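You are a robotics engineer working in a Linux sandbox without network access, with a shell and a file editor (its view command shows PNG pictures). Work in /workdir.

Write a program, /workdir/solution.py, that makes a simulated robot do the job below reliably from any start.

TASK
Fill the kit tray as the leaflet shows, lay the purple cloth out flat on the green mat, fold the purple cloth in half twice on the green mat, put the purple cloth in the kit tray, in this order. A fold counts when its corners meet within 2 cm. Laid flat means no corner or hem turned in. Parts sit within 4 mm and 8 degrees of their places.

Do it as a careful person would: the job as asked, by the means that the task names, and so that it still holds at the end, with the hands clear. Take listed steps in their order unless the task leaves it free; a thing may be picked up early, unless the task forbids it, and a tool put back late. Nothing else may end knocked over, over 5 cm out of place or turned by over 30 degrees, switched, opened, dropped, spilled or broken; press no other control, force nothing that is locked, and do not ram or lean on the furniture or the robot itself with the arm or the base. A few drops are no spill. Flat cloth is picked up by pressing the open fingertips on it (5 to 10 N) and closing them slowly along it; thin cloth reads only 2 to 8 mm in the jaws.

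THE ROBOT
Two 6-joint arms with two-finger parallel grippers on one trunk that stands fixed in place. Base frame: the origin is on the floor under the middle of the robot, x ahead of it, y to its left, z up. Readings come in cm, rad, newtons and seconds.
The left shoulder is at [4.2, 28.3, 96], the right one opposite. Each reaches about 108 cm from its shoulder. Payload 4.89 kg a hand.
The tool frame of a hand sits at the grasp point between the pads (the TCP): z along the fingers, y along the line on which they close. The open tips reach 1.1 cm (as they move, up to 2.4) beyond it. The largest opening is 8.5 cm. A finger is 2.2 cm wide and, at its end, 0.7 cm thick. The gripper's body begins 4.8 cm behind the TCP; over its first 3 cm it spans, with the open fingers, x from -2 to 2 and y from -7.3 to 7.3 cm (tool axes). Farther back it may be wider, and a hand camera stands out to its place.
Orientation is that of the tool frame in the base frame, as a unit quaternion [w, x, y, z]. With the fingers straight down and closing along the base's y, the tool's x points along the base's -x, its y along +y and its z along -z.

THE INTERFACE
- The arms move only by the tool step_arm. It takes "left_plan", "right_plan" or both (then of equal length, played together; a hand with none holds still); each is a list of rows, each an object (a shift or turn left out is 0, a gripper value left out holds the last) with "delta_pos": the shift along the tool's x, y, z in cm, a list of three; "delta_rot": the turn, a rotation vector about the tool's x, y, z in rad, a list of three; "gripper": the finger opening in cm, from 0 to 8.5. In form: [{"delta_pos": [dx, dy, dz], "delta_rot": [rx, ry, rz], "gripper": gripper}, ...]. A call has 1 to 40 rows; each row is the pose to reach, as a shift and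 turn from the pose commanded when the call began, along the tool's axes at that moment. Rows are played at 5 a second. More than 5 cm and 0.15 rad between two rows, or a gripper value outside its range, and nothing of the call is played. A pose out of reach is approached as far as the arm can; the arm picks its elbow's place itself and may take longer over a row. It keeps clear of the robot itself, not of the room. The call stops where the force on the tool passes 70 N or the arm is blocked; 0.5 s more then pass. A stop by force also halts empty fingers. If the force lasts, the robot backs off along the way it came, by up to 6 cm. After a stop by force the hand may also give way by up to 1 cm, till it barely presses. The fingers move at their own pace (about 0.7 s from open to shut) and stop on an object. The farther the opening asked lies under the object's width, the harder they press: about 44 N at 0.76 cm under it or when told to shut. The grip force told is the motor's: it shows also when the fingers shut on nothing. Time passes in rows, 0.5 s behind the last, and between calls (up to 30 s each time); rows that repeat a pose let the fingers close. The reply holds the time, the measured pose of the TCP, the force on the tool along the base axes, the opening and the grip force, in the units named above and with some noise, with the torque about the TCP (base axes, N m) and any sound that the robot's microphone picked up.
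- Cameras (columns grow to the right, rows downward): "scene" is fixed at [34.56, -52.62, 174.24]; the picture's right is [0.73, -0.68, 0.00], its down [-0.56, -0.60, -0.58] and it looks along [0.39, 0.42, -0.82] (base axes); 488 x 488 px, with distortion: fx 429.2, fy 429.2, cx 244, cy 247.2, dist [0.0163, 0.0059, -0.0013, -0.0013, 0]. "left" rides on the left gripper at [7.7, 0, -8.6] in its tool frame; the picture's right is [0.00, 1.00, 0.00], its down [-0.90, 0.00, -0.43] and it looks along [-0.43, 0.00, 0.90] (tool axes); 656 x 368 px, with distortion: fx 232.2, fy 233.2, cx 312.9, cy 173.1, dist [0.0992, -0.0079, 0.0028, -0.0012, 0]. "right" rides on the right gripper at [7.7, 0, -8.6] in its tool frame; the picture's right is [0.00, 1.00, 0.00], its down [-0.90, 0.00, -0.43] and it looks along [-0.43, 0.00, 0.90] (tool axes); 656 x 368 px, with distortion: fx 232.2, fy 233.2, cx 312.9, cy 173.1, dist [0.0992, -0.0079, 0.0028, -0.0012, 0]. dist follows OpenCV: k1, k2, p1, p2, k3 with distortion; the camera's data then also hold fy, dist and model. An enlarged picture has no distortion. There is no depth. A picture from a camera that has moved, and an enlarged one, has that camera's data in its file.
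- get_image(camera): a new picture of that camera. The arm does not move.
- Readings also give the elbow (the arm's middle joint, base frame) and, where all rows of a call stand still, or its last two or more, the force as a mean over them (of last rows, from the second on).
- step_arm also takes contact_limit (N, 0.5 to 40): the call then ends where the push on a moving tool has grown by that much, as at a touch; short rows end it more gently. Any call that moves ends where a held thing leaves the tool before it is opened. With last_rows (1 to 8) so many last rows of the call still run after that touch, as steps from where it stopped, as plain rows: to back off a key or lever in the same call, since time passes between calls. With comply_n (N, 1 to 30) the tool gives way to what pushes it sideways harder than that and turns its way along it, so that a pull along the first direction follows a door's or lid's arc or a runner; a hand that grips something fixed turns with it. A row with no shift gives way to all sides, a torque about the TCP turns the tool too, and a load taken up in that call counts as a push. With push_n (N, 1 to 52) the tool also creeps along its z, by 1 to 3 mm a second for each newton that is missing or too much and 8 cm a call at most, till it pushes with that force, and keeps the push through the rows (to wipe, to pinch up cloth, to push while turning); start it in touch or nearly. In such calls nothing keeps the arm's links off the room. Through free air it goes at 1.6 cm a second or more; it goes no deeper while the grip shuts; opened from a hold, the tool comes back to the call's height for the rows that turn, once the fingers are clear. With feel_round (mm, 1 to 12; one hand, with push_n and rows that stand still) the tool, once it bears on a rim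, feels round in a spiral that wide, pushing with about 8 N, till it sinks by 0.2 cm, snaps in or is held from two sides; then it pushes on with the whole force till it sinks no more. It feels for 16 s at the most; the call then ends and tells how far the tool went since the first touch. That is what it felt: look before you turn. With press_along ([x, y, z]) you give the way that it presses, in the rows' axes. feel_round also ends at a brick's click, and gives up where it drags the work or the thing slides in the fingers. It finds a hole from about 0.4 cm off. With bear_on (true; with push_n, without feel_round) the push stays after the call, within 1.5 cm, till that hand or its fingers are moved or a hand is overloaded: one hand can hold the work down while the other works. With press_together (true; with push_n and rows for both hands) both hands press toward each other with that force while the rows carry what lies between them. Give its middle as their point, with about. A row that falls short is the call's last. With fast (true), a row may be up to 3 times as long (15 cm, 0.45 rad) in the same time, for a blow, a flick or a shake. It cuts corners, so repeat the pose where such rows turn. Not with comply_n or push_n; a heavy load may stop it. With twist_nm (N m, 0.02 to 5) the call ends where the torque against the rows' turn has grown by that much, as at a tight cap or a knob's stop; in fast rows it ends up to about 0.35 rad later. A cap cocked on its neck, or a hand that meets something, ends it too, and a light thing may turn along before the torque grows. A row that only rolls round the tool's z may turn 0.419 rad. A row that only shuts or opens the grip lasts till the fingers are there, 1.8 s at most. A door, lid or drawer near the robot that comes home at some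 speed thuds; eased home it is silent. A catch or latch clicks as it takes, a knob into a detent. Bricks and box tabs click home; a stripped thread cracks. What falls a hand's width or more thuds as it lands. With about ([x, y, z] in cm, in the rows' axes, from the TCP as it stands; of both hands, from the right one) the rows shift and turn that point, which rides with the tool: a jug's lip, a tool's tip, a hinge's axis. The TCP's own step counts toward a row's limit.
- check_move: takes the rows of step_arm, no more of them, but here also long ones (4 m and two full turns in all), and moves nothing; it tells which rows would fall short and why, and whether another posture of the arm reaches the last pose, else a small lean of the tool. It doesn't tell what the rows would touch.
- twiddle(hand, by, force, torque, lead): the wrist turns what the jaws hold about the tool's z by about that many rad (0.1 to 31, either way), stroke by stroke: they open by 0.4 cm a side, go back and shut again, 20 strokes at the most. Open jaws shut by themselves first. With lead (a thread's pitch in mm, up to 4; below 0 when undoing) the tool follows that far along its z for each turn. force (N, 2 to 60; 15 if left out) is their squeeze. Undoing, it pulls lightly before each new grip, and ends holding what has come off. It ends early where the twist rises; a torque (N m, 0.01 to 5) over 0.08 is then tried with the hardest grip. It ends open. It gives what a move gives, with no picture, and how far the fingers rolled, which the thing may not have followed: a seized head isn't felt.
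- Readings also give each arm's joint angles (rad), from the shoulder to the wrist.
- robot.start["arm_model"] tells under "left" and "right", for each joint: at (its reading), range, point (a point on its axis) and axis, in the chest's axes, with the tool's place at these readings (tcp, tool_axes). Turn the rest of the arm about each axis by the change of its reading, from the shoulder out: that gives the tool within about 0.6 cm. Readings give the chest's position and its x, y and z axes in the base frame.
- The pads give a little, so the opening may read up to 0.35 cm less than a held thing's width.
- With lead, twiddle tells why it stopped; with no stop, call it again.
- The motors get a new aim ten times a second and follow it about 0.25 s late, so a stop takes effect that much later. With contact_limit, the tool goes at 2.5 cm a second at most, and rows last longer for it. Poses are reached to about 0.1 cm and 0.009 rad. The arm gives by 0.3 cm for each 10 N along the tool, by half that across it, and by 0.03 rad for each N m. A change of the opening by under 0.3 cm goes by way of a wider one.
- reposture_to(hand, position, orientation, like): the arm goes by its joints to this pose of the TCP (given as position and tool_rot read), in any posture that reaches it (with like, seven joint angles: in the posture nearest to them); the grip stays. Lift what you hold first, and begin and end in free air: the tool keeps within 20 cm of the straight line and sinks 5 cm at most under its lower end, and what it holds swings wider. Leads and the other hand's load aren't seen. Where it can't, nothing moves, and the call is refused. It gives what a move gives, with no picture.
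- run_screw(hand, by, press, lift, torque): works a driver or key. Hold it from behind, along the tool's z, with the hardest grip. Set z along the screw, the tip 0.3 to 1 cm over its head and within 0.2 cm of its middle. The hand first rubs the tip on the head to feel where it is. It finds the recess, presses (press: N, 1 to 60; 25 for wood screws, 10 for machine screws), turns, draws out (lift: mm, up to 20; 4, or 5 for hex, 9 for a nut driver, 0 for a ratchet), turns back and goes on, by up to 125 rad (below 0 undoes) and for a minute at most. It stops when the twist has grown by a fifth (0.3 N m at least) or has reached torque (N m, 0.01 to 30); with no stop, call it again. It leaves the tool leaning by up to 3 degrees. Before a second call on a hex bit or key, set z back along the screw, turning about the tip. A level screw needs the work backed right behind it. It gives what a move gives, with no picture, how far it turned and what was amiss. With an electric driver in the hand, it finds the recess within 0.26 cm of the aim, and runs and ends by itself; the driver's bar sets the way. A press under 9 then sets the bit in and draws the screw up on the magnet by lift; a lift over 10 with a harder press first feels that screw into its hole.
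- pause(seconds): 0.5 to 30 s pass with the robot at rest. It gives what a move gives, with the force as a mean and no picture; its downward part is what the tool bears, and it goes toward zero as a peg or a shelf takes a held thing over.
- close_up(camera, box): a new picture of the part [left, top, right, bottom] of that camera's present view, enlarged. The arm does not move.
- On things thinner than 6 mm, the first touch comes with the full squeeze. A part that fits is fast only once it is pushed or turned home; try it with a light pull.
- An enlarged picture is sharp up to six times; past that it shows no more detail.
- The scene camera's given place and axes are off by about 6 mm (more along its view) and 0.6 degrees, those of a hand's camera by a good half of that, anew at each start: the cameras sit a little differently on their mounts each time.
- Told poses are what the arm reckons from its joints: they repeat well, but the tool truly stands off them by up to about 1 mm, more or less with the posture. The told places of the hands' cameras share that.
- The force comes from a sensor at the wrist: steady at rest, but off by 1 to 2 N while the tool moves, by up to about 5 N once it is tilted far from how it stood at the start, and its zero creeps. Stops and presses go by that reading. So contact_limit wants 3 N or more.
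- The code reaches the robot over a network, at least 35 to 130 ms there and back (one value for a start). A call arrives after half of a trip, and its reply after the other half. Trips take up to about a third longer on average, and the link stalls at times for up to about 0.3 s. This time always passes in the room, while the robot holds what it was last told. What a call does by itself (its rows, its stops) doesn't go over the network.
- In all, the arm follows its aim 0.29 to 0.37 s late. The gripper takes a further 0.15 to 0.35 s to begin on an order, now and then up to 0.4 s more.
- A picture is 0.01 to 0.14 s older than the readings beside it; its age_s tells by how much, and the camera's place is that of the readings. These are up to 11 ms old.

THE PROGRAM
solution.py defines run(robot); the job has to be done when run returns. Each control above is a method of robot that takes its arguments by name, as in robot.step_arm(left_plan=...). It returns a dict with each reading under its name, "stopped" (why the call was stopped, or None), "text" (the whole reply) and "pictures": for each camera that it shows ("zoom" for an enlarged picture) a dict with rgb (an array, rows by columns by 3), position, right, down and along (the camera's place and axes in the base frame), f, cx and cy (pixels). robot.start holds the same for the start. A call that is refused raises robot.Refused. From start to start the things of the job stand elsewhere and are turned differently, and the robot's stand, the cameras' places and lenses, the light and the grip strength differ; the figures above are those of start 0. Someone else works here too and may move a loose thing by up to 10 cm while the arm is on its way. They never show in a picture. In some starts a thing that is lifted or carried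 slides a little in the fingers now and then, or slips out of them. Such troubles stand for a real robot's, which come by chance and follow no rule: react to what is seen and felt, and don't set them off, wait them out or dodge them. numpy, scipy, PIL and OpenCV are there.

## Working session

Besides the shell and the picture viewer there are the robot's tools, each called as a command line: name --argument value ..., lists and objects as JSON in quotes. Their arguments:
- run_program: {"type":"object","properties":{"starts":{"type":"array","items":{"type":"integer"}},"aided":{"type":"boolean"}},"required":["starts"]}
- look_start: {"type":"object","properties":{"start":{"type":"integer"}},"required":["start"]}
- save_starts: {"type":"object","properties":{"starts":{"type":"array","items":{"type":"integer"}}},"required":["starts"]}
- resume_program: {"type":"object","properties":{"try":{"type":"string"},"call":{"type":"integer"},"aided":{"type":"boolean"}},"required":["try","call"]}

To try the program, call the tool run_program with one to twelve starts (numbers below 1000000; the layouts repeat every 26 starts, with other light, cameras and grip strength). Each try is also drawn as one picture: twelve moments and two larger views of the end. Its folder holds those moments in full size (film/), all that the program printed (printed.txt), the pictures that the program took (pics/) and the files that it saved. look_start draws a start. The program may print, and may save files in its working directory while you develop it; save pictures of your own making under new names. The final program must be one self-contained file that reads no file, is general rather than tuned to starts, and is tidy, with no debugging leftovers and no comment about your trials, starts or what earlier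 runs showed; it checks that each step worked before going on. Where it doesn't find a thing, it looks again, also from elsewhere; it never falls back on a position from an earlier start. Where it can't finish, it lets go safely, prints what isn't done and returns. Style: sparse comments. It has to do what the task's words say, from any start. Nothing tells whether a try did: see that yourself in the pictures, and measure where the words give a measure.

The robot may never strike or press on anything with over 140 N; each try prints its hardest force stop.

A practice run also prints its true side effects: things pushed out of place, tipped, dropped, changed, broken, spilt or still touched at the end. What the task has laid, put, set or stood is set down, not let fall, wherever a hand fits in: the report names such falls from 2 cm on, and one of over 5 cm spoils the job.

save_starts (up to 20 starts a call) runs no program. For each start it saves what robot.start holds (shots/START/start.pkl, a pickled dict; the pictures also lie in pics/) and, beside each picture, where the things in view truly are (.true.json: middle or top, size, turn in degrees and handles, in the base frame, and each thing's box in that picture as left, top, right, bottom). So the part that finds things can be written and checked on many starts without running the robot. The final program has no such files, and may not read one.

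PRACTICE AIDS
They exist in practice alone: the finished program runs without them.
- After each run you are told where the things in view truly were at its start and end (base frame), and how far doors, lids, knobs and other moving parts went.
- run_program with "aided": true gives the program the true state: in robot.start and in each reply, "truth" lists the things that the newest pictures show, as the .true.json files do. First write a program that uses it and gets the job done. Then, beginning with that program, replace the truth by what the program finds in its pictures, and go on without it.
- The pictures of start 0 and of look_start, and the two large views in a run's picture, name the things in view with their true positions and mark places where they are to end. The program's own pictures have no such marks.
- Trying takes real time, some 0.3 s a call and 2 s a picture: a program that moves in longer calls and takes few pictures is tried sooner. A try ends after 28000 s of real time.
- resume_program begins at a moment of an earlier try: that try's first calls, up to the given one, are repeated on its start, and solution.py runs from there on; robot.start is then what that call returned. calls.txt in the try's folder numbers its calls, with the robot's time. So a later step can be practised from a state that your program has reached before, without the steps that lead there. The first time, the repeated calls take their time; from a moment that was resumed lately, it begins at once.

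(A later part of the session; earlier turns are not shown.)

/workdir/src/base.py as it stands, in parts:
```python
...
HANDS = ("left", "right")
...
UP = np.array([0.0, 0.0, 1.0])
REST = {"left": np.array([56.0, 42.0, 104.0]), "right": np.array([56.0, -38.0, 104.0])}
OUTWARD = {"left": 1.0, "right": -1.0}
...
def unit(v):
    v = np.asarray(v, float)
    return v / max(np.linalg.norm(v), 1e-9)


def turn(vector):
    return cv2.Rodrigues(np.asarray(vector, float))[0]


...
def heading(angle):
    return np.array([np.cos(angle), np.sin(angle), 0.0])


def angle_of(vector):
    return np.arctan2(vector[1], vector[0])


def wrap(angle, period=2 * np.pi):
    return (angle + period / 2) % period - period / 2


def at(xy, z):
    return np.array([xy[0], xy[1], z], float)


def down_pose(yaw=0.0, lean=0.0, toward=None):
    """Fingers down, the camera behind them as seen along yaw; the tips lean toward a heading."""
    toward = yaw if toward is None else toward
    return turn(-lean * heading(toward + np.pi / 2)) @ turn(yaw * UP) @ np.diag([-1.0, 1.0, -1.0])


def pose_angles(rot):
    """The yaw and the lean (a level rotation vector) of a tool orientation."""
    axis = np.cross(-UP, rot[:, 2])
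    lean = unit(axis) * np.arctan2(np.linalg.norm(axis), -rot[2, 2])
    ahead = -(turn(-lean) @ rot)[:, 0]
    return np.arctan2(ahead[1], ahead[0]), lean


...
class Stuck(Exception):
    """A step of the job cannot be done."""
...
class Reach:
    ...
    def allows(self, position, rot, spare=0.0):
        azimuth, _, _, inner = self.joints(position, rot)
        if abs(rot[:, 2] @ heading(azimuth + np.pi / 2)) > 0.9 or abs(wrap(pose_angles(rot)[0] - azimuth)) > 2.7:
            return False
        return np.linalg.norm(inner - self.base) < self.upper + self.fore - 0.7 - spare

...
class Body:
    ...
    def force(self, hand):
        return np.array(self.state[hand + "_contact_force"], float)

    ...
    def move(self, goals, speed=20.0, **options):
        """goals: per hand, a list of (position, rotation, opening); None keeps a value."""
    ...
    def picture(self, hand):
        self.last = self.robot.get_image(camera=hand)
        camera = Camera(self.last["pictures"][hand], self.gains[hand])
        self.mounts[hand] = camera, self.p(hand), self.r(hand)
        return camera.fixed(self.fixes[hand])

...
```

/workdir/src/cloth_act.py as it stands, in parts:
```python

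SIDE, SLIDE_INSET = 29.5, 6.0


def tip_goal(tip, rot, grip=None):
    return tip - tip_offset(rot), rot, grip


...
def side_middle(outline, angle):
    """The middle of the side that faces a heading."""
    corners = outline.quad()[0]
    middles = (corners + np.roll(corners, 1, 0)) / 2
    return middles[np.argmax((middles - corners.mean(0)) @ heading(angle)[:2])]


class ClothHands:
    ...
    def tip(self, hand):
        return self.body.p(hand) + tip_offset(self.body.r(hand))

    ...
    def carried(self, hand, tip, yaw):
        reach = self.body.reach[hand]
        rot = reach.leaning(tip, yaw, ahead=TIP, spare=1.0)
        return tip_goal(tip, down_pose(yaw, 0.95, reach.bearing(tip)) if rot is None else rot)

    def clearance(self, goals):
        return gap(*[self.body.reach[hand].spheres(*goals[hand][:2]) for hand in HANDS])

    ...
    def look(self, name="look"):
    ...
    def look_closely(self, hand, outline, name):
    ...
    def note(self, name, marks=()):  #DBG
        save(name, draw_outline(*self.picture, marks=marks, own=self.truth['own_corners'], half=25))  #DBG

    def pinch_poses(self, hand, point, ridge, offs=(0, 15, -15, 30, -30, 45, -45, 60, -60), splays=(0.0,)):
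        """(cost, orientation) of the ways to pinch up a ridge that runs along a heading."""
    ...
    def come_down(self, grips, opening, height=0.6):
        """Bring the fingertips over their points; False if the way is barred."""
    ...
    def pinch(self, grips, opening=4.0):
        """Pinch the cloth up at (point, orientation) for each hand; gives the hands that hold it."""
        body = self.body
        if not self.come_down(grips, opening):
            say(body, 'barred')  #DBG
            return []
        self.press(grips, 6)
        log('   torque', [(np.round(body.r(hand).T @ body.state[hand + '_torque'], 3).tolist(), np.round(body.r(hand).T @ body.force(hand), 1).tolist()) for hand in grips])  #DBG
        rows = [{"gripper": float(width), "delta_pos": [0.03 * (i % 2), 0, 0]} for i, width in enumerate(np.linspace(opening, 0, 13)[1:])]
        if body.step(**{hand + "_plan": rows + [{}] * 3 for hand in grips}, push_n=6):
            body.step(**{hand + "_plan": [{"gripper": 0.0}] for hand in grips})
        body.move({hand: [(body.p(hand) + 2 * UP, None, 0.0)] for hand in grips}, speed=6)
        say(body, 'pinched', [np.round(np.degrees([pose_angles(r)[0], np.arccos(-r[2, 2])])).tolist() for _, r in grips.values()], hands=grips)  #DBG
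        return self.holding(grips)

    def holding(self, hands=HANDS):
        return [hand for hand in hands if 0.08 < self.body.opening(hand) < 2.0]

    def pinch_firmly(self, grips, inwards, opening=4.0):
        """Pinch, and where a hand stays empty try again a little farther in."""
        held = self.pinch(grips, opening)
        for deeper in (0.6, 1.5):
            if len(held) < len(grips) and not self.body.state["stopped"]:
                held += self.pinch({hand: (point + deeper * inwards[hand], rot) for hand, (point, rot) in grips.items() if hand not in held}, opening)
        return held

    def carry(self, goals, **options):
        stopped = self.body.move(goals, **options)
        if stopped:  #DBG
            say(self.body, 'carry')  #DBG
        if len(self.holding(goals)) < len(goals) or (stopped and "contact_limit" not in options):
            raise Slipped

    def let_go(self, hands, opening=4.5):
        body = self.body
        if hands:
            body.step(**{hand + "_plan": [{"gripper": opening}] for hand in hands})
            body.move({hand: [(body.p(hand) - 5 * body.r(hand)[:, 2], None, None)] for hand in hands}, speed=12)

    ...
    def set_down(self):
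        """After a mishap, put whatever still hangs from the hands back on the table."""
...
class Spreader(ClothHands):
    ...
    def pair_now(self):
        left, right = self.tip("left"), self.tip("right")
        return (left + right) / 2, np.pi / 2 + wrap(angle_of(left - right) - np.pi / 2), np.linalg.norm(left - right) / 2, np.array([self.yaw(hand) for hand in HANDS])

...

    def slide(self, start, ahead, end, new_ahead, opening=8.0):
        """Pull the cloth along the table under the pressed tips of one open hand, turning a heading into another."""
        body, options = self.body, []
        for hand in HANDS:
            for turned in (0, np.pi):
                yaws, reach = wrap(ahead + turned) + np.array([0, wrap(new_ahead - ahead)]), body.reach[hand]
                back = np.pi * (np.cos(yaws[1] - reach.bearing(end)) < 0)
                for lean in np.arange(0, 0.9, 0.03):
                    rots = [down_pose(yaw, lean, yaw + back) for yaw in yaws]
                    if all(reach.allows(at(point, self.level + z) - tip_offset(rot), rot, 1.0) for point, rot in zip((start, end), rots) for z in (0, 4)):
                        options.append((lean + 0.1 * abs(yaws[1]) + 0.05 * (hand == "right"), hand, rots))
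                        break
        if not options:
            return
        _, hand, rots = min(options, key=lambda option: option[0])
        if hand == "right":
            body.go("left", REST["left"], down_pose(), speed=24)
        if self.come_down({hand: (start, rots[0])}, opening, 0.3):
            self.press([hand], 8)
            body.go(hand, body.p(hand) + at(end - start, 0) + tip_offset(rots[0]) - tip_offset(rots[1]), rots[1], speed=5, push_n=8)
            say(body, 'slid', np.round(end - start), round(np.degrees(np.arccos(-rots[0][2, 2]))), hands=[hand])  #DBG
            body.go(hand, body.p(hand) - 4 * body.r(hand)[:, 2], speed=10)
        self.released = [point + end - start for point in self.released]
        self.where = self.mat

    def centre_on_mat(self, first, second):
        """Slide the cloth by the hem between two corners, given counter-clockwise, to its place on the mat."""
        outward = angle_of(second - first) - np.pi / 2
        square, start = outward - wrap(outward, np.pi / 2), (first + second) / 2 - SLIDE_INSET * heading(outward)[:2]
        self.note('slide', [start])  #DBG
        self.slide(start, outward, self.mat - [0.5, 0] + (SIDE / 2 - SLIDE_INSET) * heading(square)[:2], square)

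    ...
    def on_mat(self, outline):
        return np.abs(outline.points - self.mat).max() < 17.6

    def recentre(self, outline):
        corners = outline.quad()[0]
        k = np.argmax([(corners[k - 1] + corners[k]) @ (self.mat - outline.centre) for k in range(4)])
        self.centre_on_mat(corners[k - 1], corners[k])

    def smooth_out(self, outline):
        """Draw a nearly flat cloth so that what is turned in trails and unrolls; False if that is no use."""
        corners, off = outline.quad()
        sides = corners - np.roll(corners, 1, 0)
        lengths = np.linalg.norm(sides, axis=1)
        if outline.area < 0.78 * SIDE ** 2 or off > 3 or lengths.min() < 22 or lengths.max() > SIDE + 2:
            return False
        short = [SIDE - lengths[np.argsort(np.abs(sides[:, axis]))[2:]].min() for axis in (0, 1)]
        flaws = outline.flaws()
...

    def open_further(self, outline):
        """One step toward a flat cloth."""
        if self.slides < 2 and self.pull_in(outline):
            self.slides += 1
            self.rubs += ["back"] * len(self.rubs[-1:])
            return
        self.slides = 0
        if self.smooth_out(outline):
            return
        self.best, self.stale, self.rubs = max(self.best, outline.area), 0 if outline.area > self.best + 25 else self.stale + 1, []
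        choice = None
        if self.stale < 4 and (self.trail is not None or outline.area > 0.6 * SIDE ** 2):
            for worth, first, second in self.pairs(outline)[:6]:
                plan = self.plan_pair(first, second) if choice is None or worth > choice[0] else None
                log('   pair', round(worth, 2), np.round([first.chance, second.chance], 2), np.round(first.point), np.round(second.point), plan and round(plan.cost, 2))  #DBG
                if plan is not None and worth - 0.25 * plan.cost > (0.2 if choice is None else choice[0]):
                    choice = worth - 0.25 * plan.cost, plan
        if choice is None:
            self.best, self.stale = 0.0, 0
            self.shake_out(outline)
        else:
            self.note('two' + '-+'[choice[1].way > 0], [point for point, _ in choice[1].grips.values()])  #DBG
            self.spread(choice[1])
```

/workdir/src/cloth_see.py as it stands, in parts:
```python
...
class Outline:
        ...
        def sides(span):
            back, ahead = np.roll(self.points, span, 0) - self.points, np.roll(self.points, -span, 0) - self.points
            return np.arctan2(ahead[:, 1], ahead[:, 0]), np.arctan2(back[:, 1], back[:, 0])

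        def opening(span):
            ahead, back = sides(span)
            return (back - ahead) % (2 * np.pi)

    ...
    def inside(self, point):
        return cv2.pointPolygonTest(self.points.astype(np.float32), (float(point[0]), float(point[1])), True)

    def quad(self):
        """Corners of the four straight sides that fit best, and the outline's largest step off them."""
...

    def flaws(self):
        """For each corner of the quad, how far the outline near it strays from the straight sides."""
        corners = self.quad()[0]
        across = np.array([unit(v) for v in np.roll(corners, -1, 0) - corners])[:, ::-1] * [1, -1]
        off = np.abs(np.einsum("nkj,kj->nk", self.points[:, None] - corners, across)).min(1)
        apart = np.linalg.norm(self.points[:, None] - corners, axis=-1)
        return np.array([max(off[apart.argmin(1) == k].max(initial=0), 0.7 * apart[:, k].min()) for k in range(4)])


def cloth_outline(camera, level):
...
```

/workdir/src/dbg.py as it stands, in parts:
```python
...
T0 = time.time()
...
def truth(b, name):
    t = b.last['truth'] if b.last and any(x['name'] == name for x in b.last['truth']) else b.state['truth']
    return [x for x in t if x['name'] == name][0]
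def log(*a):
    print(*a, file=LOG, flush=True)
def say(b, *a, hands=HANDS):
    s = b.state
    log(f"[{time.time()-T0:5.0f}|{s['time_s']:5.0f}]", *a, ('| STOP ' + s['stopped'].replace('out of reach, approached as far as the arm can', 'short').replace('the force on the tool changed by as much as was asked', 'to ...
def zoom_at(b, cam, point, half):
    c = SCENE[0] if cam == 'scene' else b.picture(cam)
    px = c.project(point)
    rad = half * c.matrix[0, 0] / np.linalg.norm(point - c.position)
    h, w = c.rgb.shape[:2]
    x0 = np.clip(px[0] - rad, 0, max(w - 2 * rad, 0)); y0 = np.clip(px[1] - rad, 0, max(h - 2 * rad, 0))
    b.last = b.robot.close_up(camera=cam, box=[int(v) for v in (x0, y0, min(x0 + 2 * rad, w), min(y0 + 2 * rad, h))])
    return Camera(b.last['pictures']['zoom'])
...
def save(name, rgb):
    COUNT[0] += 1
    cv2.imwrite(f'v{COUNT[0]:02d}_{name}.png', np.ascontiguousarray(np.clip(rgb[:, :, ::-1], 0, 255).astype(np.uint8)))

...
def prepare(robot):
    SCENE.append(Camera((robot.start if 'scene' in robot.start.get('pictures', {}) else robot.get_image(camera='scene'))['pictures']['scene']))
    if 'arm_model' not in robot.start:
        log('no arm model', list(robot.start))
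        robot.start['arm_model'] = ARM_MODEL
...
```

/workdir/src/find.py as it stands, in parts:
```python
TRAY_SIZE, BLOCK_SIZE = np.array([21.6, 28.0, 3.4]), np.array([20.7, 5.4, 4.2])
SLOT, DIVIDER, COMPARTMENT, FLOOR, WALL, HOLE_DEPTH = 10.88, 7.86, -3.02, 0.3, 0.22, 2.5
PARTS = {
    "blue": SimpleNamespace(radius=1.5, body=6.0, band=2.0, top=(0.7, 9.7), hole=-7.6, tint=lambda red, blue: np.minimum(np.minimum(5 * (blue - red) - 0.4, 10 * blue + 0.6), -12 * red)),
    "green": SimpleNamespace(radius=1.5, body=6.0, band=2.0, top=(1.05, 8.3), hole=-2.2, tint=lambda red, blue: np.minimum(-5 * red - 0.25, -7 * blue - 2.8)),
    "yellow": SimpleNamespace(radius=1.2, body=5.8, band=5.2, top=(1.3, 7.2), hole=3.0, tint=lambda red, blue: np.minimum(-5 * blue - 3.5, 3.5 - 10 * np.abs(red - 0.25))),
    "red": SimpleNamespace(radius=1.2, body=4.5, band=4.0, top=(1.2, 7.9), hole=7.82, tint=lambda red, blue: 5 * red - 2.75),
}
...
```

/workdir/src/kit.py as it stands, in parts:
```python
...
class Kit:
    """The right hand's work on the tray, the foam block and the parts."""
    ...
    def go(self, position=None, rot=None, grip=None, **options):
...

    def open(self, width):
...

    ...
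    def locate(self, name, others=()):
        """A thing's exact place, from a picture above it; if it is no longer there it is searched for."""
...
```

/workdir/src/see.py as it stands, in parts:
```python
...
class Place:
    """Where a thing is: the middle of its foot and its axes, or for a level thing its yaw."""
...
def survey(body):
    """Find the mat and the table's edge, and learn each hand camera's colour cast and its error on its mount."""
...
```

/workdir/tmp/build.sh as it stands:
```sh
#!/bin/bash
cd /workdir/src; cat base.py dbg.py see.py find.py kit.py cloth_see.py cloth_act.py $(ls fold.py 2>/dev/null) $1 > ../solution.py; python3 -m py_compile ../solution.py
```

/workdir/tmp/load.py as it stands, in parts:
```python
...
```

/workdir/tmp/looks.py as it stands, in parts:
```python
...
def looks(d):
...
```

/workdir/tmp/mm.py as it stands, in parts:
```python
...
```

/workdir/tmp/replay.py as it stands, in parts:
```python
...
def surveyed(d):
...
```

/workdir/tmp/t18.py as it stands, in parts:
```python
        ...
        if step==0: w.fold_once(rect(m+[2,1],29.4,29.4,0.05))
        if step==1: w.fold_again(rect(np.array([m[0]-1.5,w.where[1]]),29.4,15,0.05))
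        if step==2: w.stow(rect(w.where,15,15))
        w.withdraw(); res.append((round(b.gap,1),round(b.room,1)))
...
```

View /workdir/tmp/m.png

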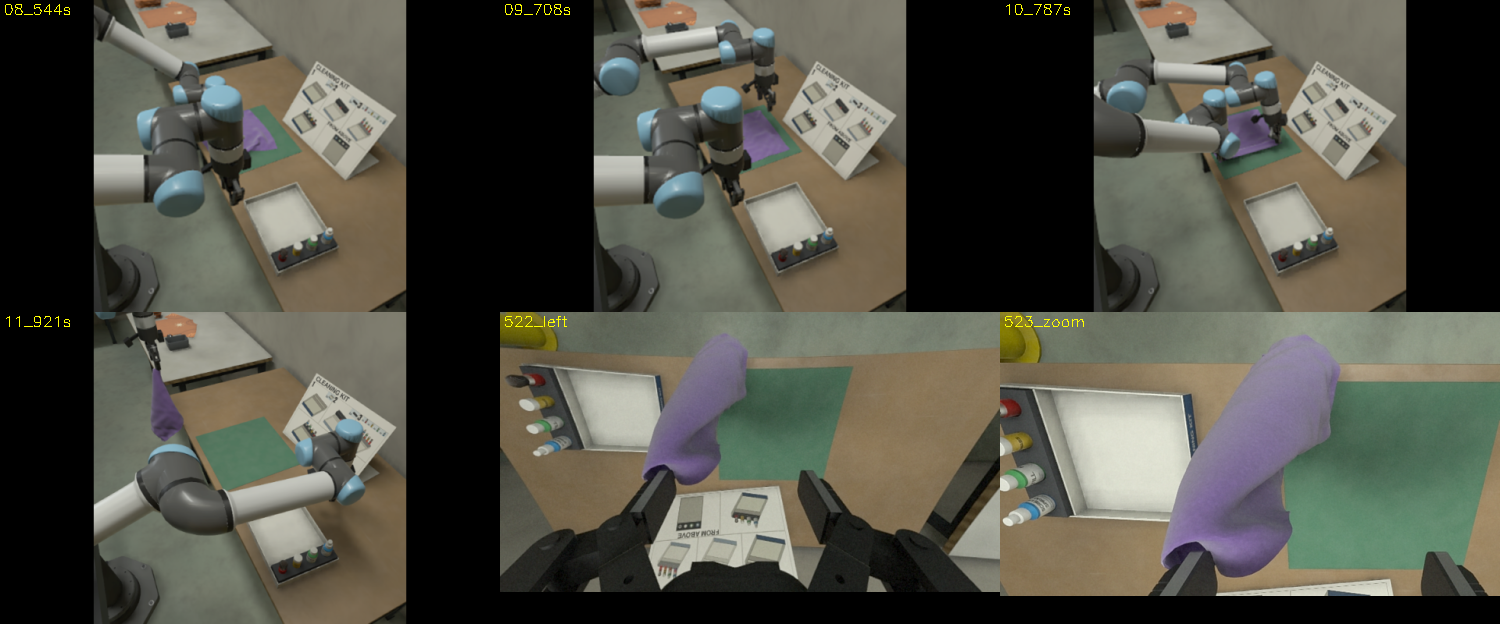

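```bash
cd /workdir; cp src/fold.py src/old/fold_v2.py; cp src/cloth_act.py src/old/cloth_act_v4.py
python3 - <<'E'
import re
p='src/cloth_act.py'; s=open(p).read()
def rep(a,b):
    global s
    assert s.count(a)==1,a
    s=s.replace(a,b)
rep('''        return [hand for hand in hands if 0.08 < self.body.opening(hand) < 2.0]

    def pinch_firmly(self, grips, inwards, opening=4.0):
        """Pinch, and where a hand stays empty try again a little farther in."""
        held = self.pinch(grips, opening)
        for deeper in (0.6, 1.5):
            if len(held) < len(grips) and not self.body.state["stopped"]:
                held += self.pinch({hand: (point + deeper * inwards[hand], rot) for hand, (point, rot) in grips.items() if hand not in held}, opening)
        return held
''','''        return [hand for hand in hands if 0.03 < self.body.opening(hand) < 2.0]

    def pinch_firmly(self, grips, inwards, least=None):
        """Pinch, and where a hand holds less than its least thickness try again a little farther in."""
        thin = list(grips)
        for deeper in (0, 0.7, 1.5):
            if not self.pinch({hand: (grips[hand][0] + deeper * inwards[hand], grips[hand][1]) for hand in thin}):
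                return []
            thin = [hand for hand in thin if not (least or {}).get(hand, ONE_FOLD) < self.body.opening(hand) < 2.0]
            if not thin:
                break
        return self.holding(grips)
''')
rep('''gives the hands that hold it."""
        body = self.body
        if not self.come_down(grips, opening):
            say(body, 'barred')  #DBG
            return []''','''False if the way down is barred."""
        body = self.body
        if not self.come_down(grips, opening):
            say(body, 'barred')  #DBG
            return False''')
rep('''hands=grips)  #DBG
        return self.holding(grips)''','''hands=grips)  #DBG
        return True''')
rep("        log('   torque', [(np.round(body.r(hand).T @ body.state[hand + '_torque'], 3).tolist(), np.round(body.r(hand).T @ body.force(hand), 1).tolist()) for hand in grips])  #DBG\n","")
rep("SIDE, SLIDE_INSET = 29.5, 6.0","SIDE, SLIDE_INSET = 29.5, 6.0\nONE_FOLD, TWO_FOLDS = 0.145, 0.27")
rep('''new_ahead, opening=8.0):
        """Pull the cloth along the table under the pressed tips of one open hand, turning a heading into another."""''','''new_ahead, opening=8.0, wipe=0.0):
        """Pull the cloth along under one hand's pressed tips, turning a heading into another; then wipe on just above it."""''')
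rep("for point, rot in zip((start, end), rots) for z in (0, 4)):","for point, rot in zip((start, end + wipe * heading(new_ahead)[:2]), rots) for z in (0, 4)):")
rep('''            body.go(hand, body.p(hand) - 4 * body.r(hand)[:, 2], speed=10)
        self.released''','''            if wipe:
                body.move({hand: [(body.p(hand) + 0.3 * UP + step * heading(new_ahead), None, None) for step in (0, 0, wipe)]}, speed=5)
            body.go(hand, body.p(hand) - 4 * body.r(hand)[:, 2], speed=10)
        self.released''')
rep("self.mat - [0.5, 0] + (SIDE","self.mat - [1.0, 0] + (SIDE")
a=s.index('    def smooth_out'); b=s.index('    def open_further')
s=s[:a]+'''    def untidy_corners(self, outline):
        """(flaw, quarter of the mat, corner) of the corners that look amiss and have not been wiped yet, the worst first."""
        found = [(flaw, tuple(corner > outline.centre), corner) for flaw, corner in zip(outline.flaws(), outline.quad()[0]) if flaw > 0.55]
        return sorted((corner for corner in found if corner[1] not in self.rubs), key=lambda corner: -corner[0])

    def is_flat(self, outline):
        return outline.area > 0.965 * SIDE ** 2 and np.abs(outline.sides() - SIDE).max() < 1.0 and outline.flaws().max() < 1.0

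    def smooth_out(self, outline):
        """Draw a nearly flat cloth so that what is turned in trails and unrolls; False if that is no use."""
        corners, off = outline.quad()
        lengths = outline.sides()
        if outline.area < 0.78 * SIDE ** 2 or off > 3 or lengths.min() < 22 or lengths.max() > SIDE + 2:
            return False
        short = [SIDE - lengths[np.argsort(np.abs(corners - np.roll(corners, 1, 0))[:, axis])[2:]].min() for axis in (0, 1)]
        untidy = self.untidy_corners(outline)
        if self.rubs[-1:] in (["near"], ["left"]):
            self.rubs.append("back")
            self.recentre(outline)
        elif not self.is_flat(outline) and self.rubs.count("near") < 1 + (short[0] > 1.2):
            self.rubs.append("near")
            way = angle_of(side_middle(outline, np.pi) - side_middle(outline, 0))
            start = side_middle(outline, np.pi) - 7 * heading(way)[:2]
            self.slide(start, way, np.array([self.edge + 2.5, self.mat[1]]), np.pi)
        elif short[1] > 1.2 and "left" not in self.rubs:
            self.rubs.append("left")
            start = side_middle(outline, np.pi / 2) - [0, 4]
            self.slide(start, np.pi / 2, start + [0, 11], np.pi / 2)
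        elif untidy and outline.area > 0.93 * SIDE ** 2:
            _, quarter, corner = untidy[0]
            self.rubs.append(quarter)
            way = angle_of(corner - outline.centre)
            start = corner - (4.0 + max(-outline.inside(corner), 0)) * heading(way)[:2]
            self.slide(start, way, start + (1.0 if self.is_flat(outline) else 2.5) * heading(way)[:2], way, 1.0, np.linalg.norm(corner - start))
        else:
            return False
        log('   rub', ["'corner'" if isinstance(r, tuple) else r for r in self.rubs], np.round(short, 1), np.round(outline.flaws(), 1))  #DBG
        return True

'''+s[b:]
open(p,'w').write(s)
p='src/cloth_see.py'; s=open(p).read()
rep('''    def flaws(self):''','''    def sides(self):
        corners = self.quad()[0]
        return np.linalg.norm(corners - np.roll(corners, 1, 0), axis=1)

    def flaws(self):''')
open(p,'w').write(s)
E
cat > src/fold.py <<'E'


FOLD_BIAS, FOLD_HEIGHT = 0.2, 18.0
EDGE_PATH = ((-2.5, 18), (-2.5, 9), (4, 5), (11, 3), (17.5, 1.2))
RIM_PATH = ((-4, 19), (-3, 14), (2, 12.7), (7, 10), (11, 6.5), (14.5, 3.5), (17, 1.2))


def is_folded(outline, times):
    """Whether the outline is that of the whole cloth after so many folds with its corners together."""
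    return outline.quad()[1] < 1.6 and np.abs(np.sort(outline.sides()) - SIDE / np.array([2, 2, times, times]) - 0.3).max() < 1.5


class Folder(Spreader):
    """Folds the cloth by lifting it along its middle line and drawing it, hanging double, on to the mat."""

    def ridge_pose(self, hand, point, yaw):
        poses = [rot for _, rot in self.pinch_poses(hand, point, yaw, (0,)) if abs(wrap(pose_angles(rot)[0] - yaw)) < 0.1]
        if not poses:
            raise Stuck("the purple cloth is out of reach")
        return poses[0]

    def middle_line(self, outline, angle, insets):
        """The heading of the middle line that runs about along angle, and a point on it for each hand."""
        ends = side_middle(outline, angle), side_middle(outline, angle + np.pi)
        line = angle + wrap(angle_of(ends[0] - ends[1]) - angle)
        shift = FOLD_BIAS * heading(line + np.pi / 2)
        return line, {hand: end + (shift - OUTWARD[hand] * inset * heading(line))[:2] for hand, end, inset in zip(HANDS, ends, insets)}

    def fold(self, line, grips, lane, least=None):
        """Lift the cloth by a line and lay it down double; the table's edge sweeps its hems back, so that none rolls under."""
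        body = self.body
        self.note('fold', [point for point, _ in grips.values()])  #DBG
        if len(self.pinch_firmly(grips, {hand: -OUTWARD[hand] * heading(line)[:2] for hand in HANDS}, least)) < 2:
            self.let_go(HANDS, 4.0)
            return False
        self.carry({hand: [(body.p(hand) + (self.level + FOLD_HEIGHT - self.tip(hand)[2]) * UP, None, None)] for hand in HANDS}, speed=12)
        self.carry({hand: [(body.p(hand) + 2 * OUTWARD[hand] * heading(line), None, None)] for hand in HANDS}, speed=1.5, contact_limit=3)
        middle, angle, half, _ = self.pair_now()
        say(body, 'hanging', round(2 * half - np.linalg.norm(grips['left'][0] - grips['right'][0]), 2), truth(body, 'purple cloth')['own_corners'])  #DBG
        path = [np.array([self.edge + x, lane, self.level + z]) for x, z in EDGE_PATH]
        stations = [(middle + t * (path[0] - middle), t * (np.pi / 2 - angle)) for t in (0.25, 0.5, 0.75)] + [(point, np.pi / 2 - angle) for point in path]
        self.carry({hand: [tip_goal(point + OUTWARD[hand] * (half - 0.25) * heading(angle + swing), turn(swing * UP) @ body.r(hand)) for point, swing in stations] for hand in HANDS}, speed=10)
        say(body, 'laid double')  #DBG
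        self.let_go(HANDS, 4.0)
        self.where = path[-1][:2]
        return True

    def fold_once(self, outline):
        line, points = self.middle_line(outline, np.pi / 2, (2.2, 2.2))
        grips = {hand: (point, self.ridge_pose(hand, point, line - np.pi * (hand == "left"))) for hand, point in points.items()}
        return self.fold(line, grips, self.mat[1])

    def fold_again(self, outline):
        """The hands stand one behind the other here, and lean apart as little as they can."""
        line, points = self.middle_line(outline, 0.0, (INSETS[0], INSETS[1]))
        for near in np.arange(0.25, 0.9, 0.05):
            for far in np.arange(-0.3, 0.35, 0.05):
                grips = {hand: (points[hand], down_pose(line, lean)) for hand, lean in zip(HANDS, (far, near))}
                goals = {hand: tip_goal(at(point, self.level), rot) for hand, (point, rot) in grips.items()}
                if all(self.body.reach[hand].allows(goals[hand][0] + z * UP, goals[hand][1], 1.0) for hand in HANDS for z in (0, FOLD_HEIGHT)) and self.clearance(goals) > 1.3:
                    self.body.go("left", at(points["left"], self.level + 20), grips["left"][1], speed=24)
                    return self.fold(line, grips, np.clip(0, self.mat[1] - 8, self.mat[1] + 8), {"right": TWO_FOLDS})
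        raise Stuck("the folded cloth is out of reach")

    def stow(self, outline):
        """Take the folded cloth by its fold and draw it over the rim into the tray; False if it was not pinched up."""
        body, tray = self.body, self.kit.places["tray"]
        spine, inward = side_middle(outline, 0), unit(side_middle(outline, np.pi) - side_middle(outline, 0))
        yaw = angle_of(-inward) + np.pi / 2
        point = spine + INSETS[2] * inward - INSETS[3] * heading(yaw)[:2]
        self.note('stow', [point])  #DBG
        body.go("left", REST["left"], down_pose(), speed=24)
        if not self.pinch_firmly({"right": (point, self.ridge_pose("right", point, yaw))}, {"right": inward}, {"right": TWO_FOLDS}):
            self.let_go(["right"])
            return False
        self.carry({"right": [self.carried("right", at(point, self.level + z), yaw) for z in (20, 28)]}, speed=12)
        say(body, 'hanging', truth(body, 'purple cloth')['own_corners'], hands=['right'])  #DBG
        save('hang', zoom_at(body, 'scene', self.tip('right') - 8 * UP, 14).rgb)  #DBG
        yaw = wrap(tray.yaw + np.pi / 2, np.pi)
        way = heading(yaw - np.pi / 2)
        rim = tray([0, COMPARTMENT, FLOOR]) - TRAY_SIZE[0] / 2 * way
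        self.carry({"right": [self.carried("right", rim + s * way + z * UP, yaw) for s, z in ((RIM_PATH[0][0], 28), *RIM_PATH)]}, speed=10)
        say(body, 'stowed', round(np.degrees(yaw)), hands=['right'])  #DBG
        self.let_go(["right"], 3.0)
        self.where = tray.foot[:2]
        return True

    def in_tray(self):
        tray = self.kit.locate("tray")
        outline = cloth_outline(self.body.picture("right"), self.level + 0.1)
        if outline is None:
            return False
        outline = self.look_closely("right", outline, 'in tray')
        self.note('tray')  #DBG
        return is_folded(outline, 2) and np.abs((outline.points - tray([0, COMPARTMENT, 0])[:2]) @ tray.axes[:2, :2]).max() < 10.9

    def advance(self, outline, folds):
        """Take the next step with the cloth, which has had so many folds; gives their new number, 3 once it is in the tray."""
        if self.is_flat(outline) and not self.untidy_corners(outline):
            self.trail, self.released, self.failed, self.best, self.stale = None, [], [], 0.0, 0
            if self.on_mat(outline):
                self.rubs = []
                return int(self.fold_once(outline))
            self.recentre(outline)
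        elif folds == 1 and is_folded(outline, 1):
            return 1 + self.fold_again(outline)
        elif folds == 2 and is_folded(outline, 2) and self.on_mat(outline):
            return 2 if not self.stow(outline) else 3 * self.in_tray()
        else:
            self.open_further(outline)
        return 0

    def finish(self, folds=0):
        for _ in range(60):
            try:
                folds = self.advance(self.look(), folds)
            except Slipped:
                self.set_down()
                folds, self.trail, self.released, self.failed = 0, None, [], []
            if folds == 3:
                return
            if time.time() - T0 > LIMIT and not folds:  #DBG
                break  #DBG
        raise Stuck("the purple cloth is not folded and in the tray")
INSETS = [2.5, 2.0, 1.2, 1.5]  #DBG
E
cat > src/t_resume.py <<'E'

LIMIT = 250
def restore(robot):
    import pickle, glob
    prepare(robot)
    b = Body(robot)
    now = b.state['time_s']
    d, folds = min(((abs(float(l.split()[1]) - now), d, f) for d, n, f in POINTS for l in open(f'/workdir/runs/{d}/calls.txt') if l.split()[0] == str(n)))[1:]
    log('resumed', d, now)
    b.gains, b.fixes, foot, axes, edge, places, home = pickle.load(open(f'/workdir/runs/{d}/state.pkl', 'rb'))
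    pickle.dump((b.gains, b.fixes, foot, axes, edge, places, home), open('state.pkl', 'wb'))
    import shutil, os
    if os.path.exists(f'/workdir/runs/{d}/survey.pkl'):
        shutil.copy(f'/workdir/runs/{d}/survey.pkl', 'survey.pkl')
    kit = Kit(b, Place(foot, axes), edge)
    kit.places = {n: Place(*p) for n, p in places.items()}
    kit.home, kit.packed = Place(*home), ['block', *PARTS]
    w = Folder(kit)
    w.where = w.mat
    return w, folds

def run(robot):
    w, folds = restore(robot)
    try:
        w.finish(folds)
        print('done')
    except Stuck as e:
        print('stuck', e)
POINTS = eval(open('/workdir/tmp/points.txt').read())
E
cd tmp; cat > t25.py <<'E'
from looks import *
for r,ss in (('038',(1,4,9,12,15,18,21,24,25)),('037',(3,5,7))):
  for s in ss:
    ks=looks(f'/workdir/runs/{r}_start{s}'); surveyed(ks[0].d)
    print(r,s,[(k.call,k.open,k.line[1:6].strip()) for k in ks if k.open>=0.97][:5])
E
python3 t25.py; sed -i 's/if step==1: w.fold_again(rect(np.array(\[m\[0\]-1.5,w.where\[1\]\]),29.4,15,0.05))/if step==1: w.fold_again(rect(np.array([w.edge+12,m[1]]),14.5,29.6,0.03))/; s/if step==2: w.stow(rect(w.where,15,15))/if step==2: w.stow(rect(w.where-[5,0],15,15))/' t18.py; cd ..; python3 tmp/t18.py
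```

```text
038 1 [(260, 0.97, '1085'), (270, 0.99, '1112'), (280, 0.99, '1138'), (292, 1.0, '1176'), (469, 0.97, '2412')]
038 4 [(303, 0.98, '1622'), (313, 1.0, '1648'), (323, 0.98, '1677'), (378, 0.99, '1940'), (388, 1.0, '1964')]
038 9 [(332, 0.99, '1551'), (355, 0.98, '1618')]
038 12 [(281, 0.97, '1230'), (294, 1.0, '1269'), (298, 1.0, '1273'), (302, 1.0, '1277'), (464, 0.97, '2434')]
038 15 [(244, 0.98, '813'), (255, 0.97, '847'), (265, 1.0, '871')]
038 18 [(280, 0.98, '1138')]
038 21 [(216, 0.98, '903'), (238, 1.0, '969')]
038 24 [(320, 0.97, '1515'), (342, 0.98, '1592'), (355, 1.0, '1634'), (423, 0.97, '2165'), (445, 0.99, '2237')]
038 25 [(391, 0.97, '2303'), (415, 0.98, '2373'), (425, 1.0, '2402'), (429, 1.0, '2405'), (433, 1.0, '2409')]
037 3 [(336, 0.97, '2165'), (548, 0.98, '3674')]
037 5 [(264, 0.98, '1652')]
037 7 [(311, 0.97, '1566')]
0 [81.5 11.5] [(11.4, 14.2), (1.2, 11.2), (35.4, 8.1)] []
1 [81.5 -3.5] [(11.4, 14.5), (1.3, 13.6), (25.3, 2.7)] []
2 [81.5 11.5] [(11.4, 15.5), (1.2, 14.1), (35.4, 2.7)] []
3 [81.5  1.5] [(11.4, 13.3), (1.1, 14.5), (30.1, 8.1)] []
4 [81.5  6.5] [(11.4, 13.5), (1.2, 11.6), (34.5, 2.7)] []
5 [81.5 11.5] [(11.4, 15.7), (1.2, 13.9), (35.4, 2.7)] []
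6 [81.5  1.5] [(11.4, 13.6), (1.1, 14.8), (30.1, 2.7)] []
7 [81.5 11.5] [(11.4, 15.5), (1.2, 12.6), (35.4, 2.7)] []
8 [86.5 -3.5] [(11.4, 14.5), (1.4, 11.6), (26.8, 2.7)] []
9 [86.5 -3.5] [(11.4, 13.0), (1.4, 15.8), (26.8, 2.7)] []
10 [81.5 11.5] [(11.4, 13.9), (1.2, 11.0), (35.4, 8.1)] []
11 [81.5  6.5] [(11.4, 13.1), (1.2, 11.1), (34.5, 8.1)] []
12 [86.5 11.5] [(15.4, 11.3), (1.1, 10.2), (37.6, 2.7)] []
13 [81.5  6.5] [(11.4, 11.7), (1.2, 10.4), (34.5, 2.7)] []
14 [81.5 -3.5] [(11.4, 13.3), (1.3, 17.2), (25.3, 8.1)] []
15 [81.5 11.5] [(11.4, 14.6), (1.2, 11.6), (35.4, 2.7)] []
16 [81.5 11.5] [(11.4, 14.7), (1.2, 11.7), (35.4, 8.1)] []
17 [81.5  6.5] [(11.4, 12.7), (1.2, 11.4), (34.5, 2.7)] []
18 [81.5 11.5] [(11.4, 14.9), (1.2, 11.7), (35.4, 8.1)] []
19 [81.5  1.5] [(11.4, 14.0), (1.1, 15.2), (30.1, 2.7)] []
20 [81.5  1.5] [(11.4, 13.5), (1.1, 16.2), (30.1, 8.1)] []
21 [81.5 16.5] [(12.0, 15.7), (1.2, 13.8), (31.3, 2.7)] []
22 [81.5  6.5] [(11.4, 14.2), (1.2, 12.2), (34.5, 8.1)] []
23 [81.5 16.5] [(12.0, 17.6), (1.2, 15.3), (31.3, 2.7)] []
24 [86.5 16.5] [(19.1, 10.2), (1.1, 14.7), (33.7, 8.1)] []
25 [86.5 11.5] [(15.4, 11.4), (1.1, 10.3), (37.6, 2.7)] []
```

```bash
cd /workdir; cat > tmp/points.txt <<'E'
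[('038_start21',238,0),('038_start15',265,0),('038_start18',280,0),('038_start1',260,0),('038_start12',281,0),('038_start4',292,0),('038_start9',332,0),('038_start24',355,0),('038_start25',391,0)]
E
tmp/build.sh t_resume.py
```

```text
(no output)
```

resume_program --try "038_start21" --call 238 --aided true

```text
start 21: the program ran to its end; ended at 524 s after 57 calls; force stops 0; side effects: none; picture: runs/039_start21/film.png
truly, at the start (base frame, cm): kit tray middle [81.1, -4.6, 75.9], turned 93.0 degrees; foam block middle [88.3, -26.5, 76.1], turned -15.0 degrees; blue spray bottle middle [65.6, -37.9, 78.8], turned 38.0 degrees; green refill bottle middle [93.7, -41.5, 78.1], turned 169.0 degrees; yellow swab tube middle [69.7, -48.7, 77.6], turned -112.0 degrees; red lens brush middle [88.5, -45.0, 77.9], turned -136.0 degrees; purple cloth middle [81.4, 46.7, 76.0], its own corners [[71.6, 50.9, 75.5], [77.4, 46.9, 74.1], [81.8, 34.8, 74.1], [88.6, 56.3, 74.1]], 29% lying open; green mat top [81.5, 16.5, 74.2], turned -90.0 degrees; kit tray top [84.1, -4.5, 74.5], turned 93.0 degrees
truly, at the end (base frame, cm): kit tray middle [78.6, -33.7, 75.7], turned 93.0 degrees; foam block middle [67.8, -34.3, 76.5], turned 94.0 degrees; blue spray bottle middle [68.3, -41.9, 80.8], turned 128.0 degrees; green refill bottle middle [67.9, -36.6, 80.1], turned -98.0 degrees; yellow swab tube middle [67.6, -31.4, 79.6], turned -12.0 degrees; red lens brush middle [67.3, -26.6, 79.9], turned -41.0 degrees; purple cloth middle [82.4, -34.0, 75.0], its own corners [[73.3, -29.1, 74.5], [74.6, -27.8, 75.2], [74.2, -27.7, 75.4], [79.0, -27.4, 75.3]], 27% lying open; green mat top [81.5, 16.5, 74.2], turned -90.0 degrees; kit tray top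 [81.6, -33.5, 74.3], turned 93.0 degrees
done
```

resume_program --try "038_start15" --call 265 --aided true

```text
start 15: the program ran to its end; ended at 552 s after 55 calls; force stops 0; side effects: none; picture: runs/040_start15/film.png
truly, at the start (base frame, cm): kit tray middle [85.4, -10.5, 75.9], turned 139.0 degrees; foam block middle [76.7, -54.0, 76.1], turned 10.0 degrees; blue spray bottle middle [73.7, -44.2, 78.8], turned 12.0 degrees; green refill bottle middle [68.8, -34.2, 78.1], turned 68.0 degrees; yellow swab tube middle [90.9, -39.3, 77.6], turned -157.0 degrees; red lens brush middle [97.9, -51.9, 77.9], turned 10.0 degrees; purple cloth middle [78.4, 35.9, 76.2], its own corners [[72.9, 43.3, 74.1], [75.1, 36.5, 74.1], [73.7, 35.6, 78.9], [84.8, 45.6, 74.1]], 26% lying open; green mat top [81.5, 11.5, 74.2], turned -90.0 degrees; kit tray top [87.3, -8.3, 74.5], turned 139.0 degrees
truly, at the end (base frame, cm): kit tray middle [81.5, -39.8, 75.7], turned 139.0 degrees; foam block middle [74.3, -47.9, 76.5], turned 139.0 degrees; blue spray bottle middle [80.0, -52.8, 80.8], turned -27.0 degrees; green refill bottle middle [75.9, -49.3, 80.1], turned 20.0 degrees; yellow swab tube middle [72.0, -45.9, 79.6], turned 160.0 degrees; red lens brush middle [68.4, -42.7, 79.9], turned -29.0 degrees; purple cloth middle [83.9, -36.5, 74.8], its own corners [[74.2, -38.1, 74.5], [74.1, -37.4, 74.8], [73.8, -37.3, 75.0], [74.0, -37.0, 75.1]], 27% lying open; green mat top [81.5, 11.5, 74.2], turned -90.0 degrees; kit tray top [83.4, -37.5, 74.3], turned 139.0 degrees
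done
```

```bash
cd /workdir; ls -ltd --time-style=full-iso runs/* | head -3; for d in $(ls -td runs/* | head -2); do echo $d; sed -E 's/ F\[[^]]*\]//g' $d/log.txt | cut -c1-250; done
```

```text
drwxr-xr-x 4 agent agent 4096 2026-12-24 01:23:21.659137488 +0000 runs/040_start15
drwxr-xr-x 4 agent agent 4096 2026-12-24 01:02:21.431084333 +0000 runs/039_start21
drwxr-xr-x 4 agent agent 4096 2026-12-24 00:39:06.555025500 +0000 runs/038_start25
runs/040_start15
resumed 038_start15 435.9
[  724|  438] look [[64.0, -5.4, 74.3], [93.6, -5.1, 74.5], [93.9, 24.1, 74.4], [64.5, 24.2, 74.3]] 1.0 75.0 area 865 off 0.33 sides [29.81, 29.63, 28.9, 29.31] flaws [0.24, 0.15, 0.33, 0.07] 
[  775|  454] pinched [[-91.0, 0.0], [89.0, 0.0]]  | l p[79.2, 22.0, 78.7] o0.23 g43.2 | r p[78.9, -3.0, 78.8] o0.2 g43.0
[  793|  458] carry | STOP row 4 (right hand): touch | l p[79.2, 22.4, 94.5] o0.23 g42.7 | r p[78.8, -3.4, 94.6] o0.2 g42.5
[  793|  458] hanging 0.83 [[79.8, -5.0, 78.7], [80.3, -4.9, 78.9], [79.6, 24.4, 78.9], [79.3, 24.3, 78.7]] | STOP row 4 (right hand): touch | l p[79.2, 22.4, 94.5] o0.23 g42.7 | r p[78.8, -3.4, 94.6] o0.2 g42.5
[  829|  464] laid double  | l p[78.6, 24.2, 77.7] o0.23 g43.3 | r p[78.5, -1.1, 77.7] o0.2 g42.5
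[  851|  475] look [[65.3, -3.3, 74.4], [65.6, -3.1, 74.3], [65.9, 26.6, 74.3], [65.4, 26.4, 74.4]] 0.49 75.4 area 449 off 0.25 sides [29.69, 14.96, 29.99, 15.09] flaws [0.14, 0.13, 0.27, 0.21] 
[  939|  497] pinched [[-1.0, 17.0], [-1.0, 14.0]]  | l p[77.6, 11.8, 78.6] o0.36 g8.2 | r p[67.9, 11.9, 78.6] o0.36 g36.5
[  954|  500] carry | STOP row 3 (left hand): touch | l p[77.9, 11.8, 94.8] o0.36 g7.8 | r p[67.7, 11.9, 94.7] o0.36 g37.0
[  954|  500] hanging 0.04 [[65.4, 11.8, 79.3], [66.2, 12.1, 78.8], [66.0, 12.4, 78.5], [65.8, 12.5, 78.8]] | STOP row 3 (left hand): touch | l p[77.9, 11.8, 94.8] o0.36 g7.8 | r p[67.7, 11.9, 94.7] o0.36 g37.0
[  999|  508] laid double  | l p[78.6, 8.4, 77.9] o0.4 g9.2 | r p[78.6, -1.2, 78.0] o0.36 g36.6
[ 1018|  520] look [[66.7, -4.0, 74.3], [65.7, -3.4, 74.4], [65.4, -3.6, 74.6], [65.5, -3.7, 74.8]] 0.26 75.7 area 226 off 0.19 sides [15.25, 15.11, 14.66, 15.09] flaws [0.19, 0.12, 0.19, 0.11] 
[ 1058|  534] pinched [[89.0, 0.0]]  | r p[79.6, 2.0, 78.6] o0.4 g35.1
[ 1080|  537] hanging [[80.5, -3.7, 88.8], [79.6, -2.9, 88.5], [79.3, -3.2, 88.3], [79.0, -2.7, 88.4]]  | r p[79.5, 2.3, 104.6] o0.4 g35.0
[ 1134|  545] stowed 49  | r p[88.1, -41.4, 77.7] o0.36 g35.0
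   scan tray at [82.05, -39.44, 73.99] yaw 137.5 tilt 0.0 score 0.80 | err [0.55, 0.36, -0.01] true tilt 0 yaw err -1.5
[ 1147|  551] locate tray at [81.5, -39.65, 73.99] yaw 139.3 tilt 0.0 support 0.95 | err [0.0, 0.15, -0.01] true tilt 0 yaw err 0.3 
[ 1149|  551] in tray [[74.2, -38.1, 74.5], [74.1, -37.4, 74.8], [73.8, -37.3, 75.0], [74.0, -37.0, 75.1]] 0.27 75.9 area 230 off 0.39 sides [15.41, 15.34, 14.76, 15.24] flaws [0.39, 0.24, 0.23, 0.16] 
runs/039_start21
resumed 038_start21 409.8
[  694|  412] look [[66.1, 1.1, 74.6], [94.8, 1.7, 74.9], [95.4, 31.1, 74.6], [65.9, 30.5, 74.3]] 1.0 75.4 area 858 off 0.49 sides [29.77, 29.27, 29.21, 28.97] flaws [0.23, 0.2, 0.49, 0.23] 
[  752|  434] pinched [[-90.0, 0.0], [90.0, 0.0]]  | l p[80.6, 28.6, 78.7] o0.24 g42.2 | r p[80.6, 3.8, 78.8] o0.19 g42.5
[  763|  438] carry | STOP row 4 (right hand): touch | l p[80.7, 29.1, 94.5] o0.24 g41.8 | r p[80.5, 3.4, 94.5] o0.19 g42.3
[  763|  438] hanging 0.98 [[80.0, 1.3, 78.8], [81.6, 1.8, 79.2], [80.9, 31.1, 78.8], [79.8, 30.8, 79.0]] | STOP row 4 (right hand): touch | l p[80.7, 29.1, 94.5] o0.24 g41.8 | r p[80.5, 3.4, 94.5] o0.19 g42.3
[  790|  444] laid double  | l p[78.5, 29.2, 77.7] o0.24 g42.2 | r p[78.7, 3.8, 77.7] o0.19 g41.6
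[  809|  455] look [[65.4, 1.6, 75.1], [65.7, 2.0, 74.3], [66.0, 31.7, 74.3], [65.6, 31.2, 74.6]] 0.5 75.5 area 446 off 0.26 sides [30.0, 14.88, 29.72, 14.92] flaws [0.15, 0.22, 0.26, 0.24] 
[  856|  470] pinched [[0.0, 17.0], [0.0, 14.0]]  | l p[77.6, 16.8, 78.6] o0.35 g26.4 | r p[68.0, 16.8, 78.7] o0.35 g42.0
[  872|  473] carry | STOP row 3 (left hand): touch | l p[77.7, 16.8, 94.6] o0.35 g27.8 | r p[67.9, 16.9, 94.6] o0.35 g41.6
[  872|  473] hanging -0.12 [[65.4, 15.9, 79.0], [66.3, 17.3, 78.6], [65.9, 17.6, 78.4], [65.5, 18.4, 79.6]] | STOP row 3 (left hand): touch | l p[77.7, 16.8, 94.6] o0.35 g27.8 | r p[67.9, 16.9, 94.6] o0.35 g41.6
[  932|  481] laid double  | l p[78.5, 13.2, 77.8] o0.35 g27.6 | r p[78.6, 3.8, 78.1] o0.35 g41.8
[  954|  492] look [[67.1, -0.1, 74.3], [66.5, 0.6, 74.6], [66.3, 0.3, 74.8], [66.9, 0.1, 75.2]] 0.26 75.7 area 225 off 0.34 sides [15.13, 15.09, 15.17, 14.73] flaws [0.1, 0.34, 0.3, 0.13] 
[  994|  507] pinched [[93.0, 0.0]]  | r p[80.3, 6.6, 78.6] o0.32 g42.5
[ 1010|  510] hanging [[82.1, 1.3, 89.3], [80.6, 2.3, 88.7], [80.2, 1.5, 88.7], [79.8, 6.3, 89.2]]  | r p[80.3, 7.2, 104.5] o0.32 g41.9
[ 1055|  518] stowed 4  | r p[81.9, -39.7, 78.0] o0.32 g41.4
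   scan tray at [79.05, -33.52, 73.95] yaw 92.8 tilt 0.0 score 0.82 | err [0.45, 0.18, -0.05] true tilt 0 yaw err -0.2
[ 1069|  524] locate tray at [78.6, -33.67, 73.95] yaw 93.5 tilt 0.0 support 0.90 | err [0.0, 0.03, -0.05] true tilt 0 yaw err 0.5 
[ 1070|  524] in tray [[73.3, -29.1, 74.5], [74.6, -27.8, 75.2], [74.2, -27.7, 75.4], [79.0, -27.4, 75.3]] 0.27 78.9 area 236 off 1.12 sides [16.39, 15.45, 14.6, 15.32] flaws [1.14, 0.4, 0.31, 0.57] 
```

```bash
cd /workdir; ls runs/039_start21 runs/040_start15; G=0.6 python3 tmp/mm.py tmp/m.png 4 450 runs/039_start21/v0[2-5]* runs/040_start15/v0[2-5]*
```

```text
runs/039_start21:
calls.txt
film
film.png
log.txt
pics
printed.txt
solution.py
state.pkl
survey.pkl
v01_fold.png
v02_fold.png
v03_stow.png
v04_hang.png
v05_tray.png

runs/040_start15:
calls.txt
film
film.png
log.txt
pics
printed.txt
solution.py
state.pkl
survey.pkl
v01_fold.png
v02_fold.png
v03_stow.png
v04_hang.png
v05_tray.png
```

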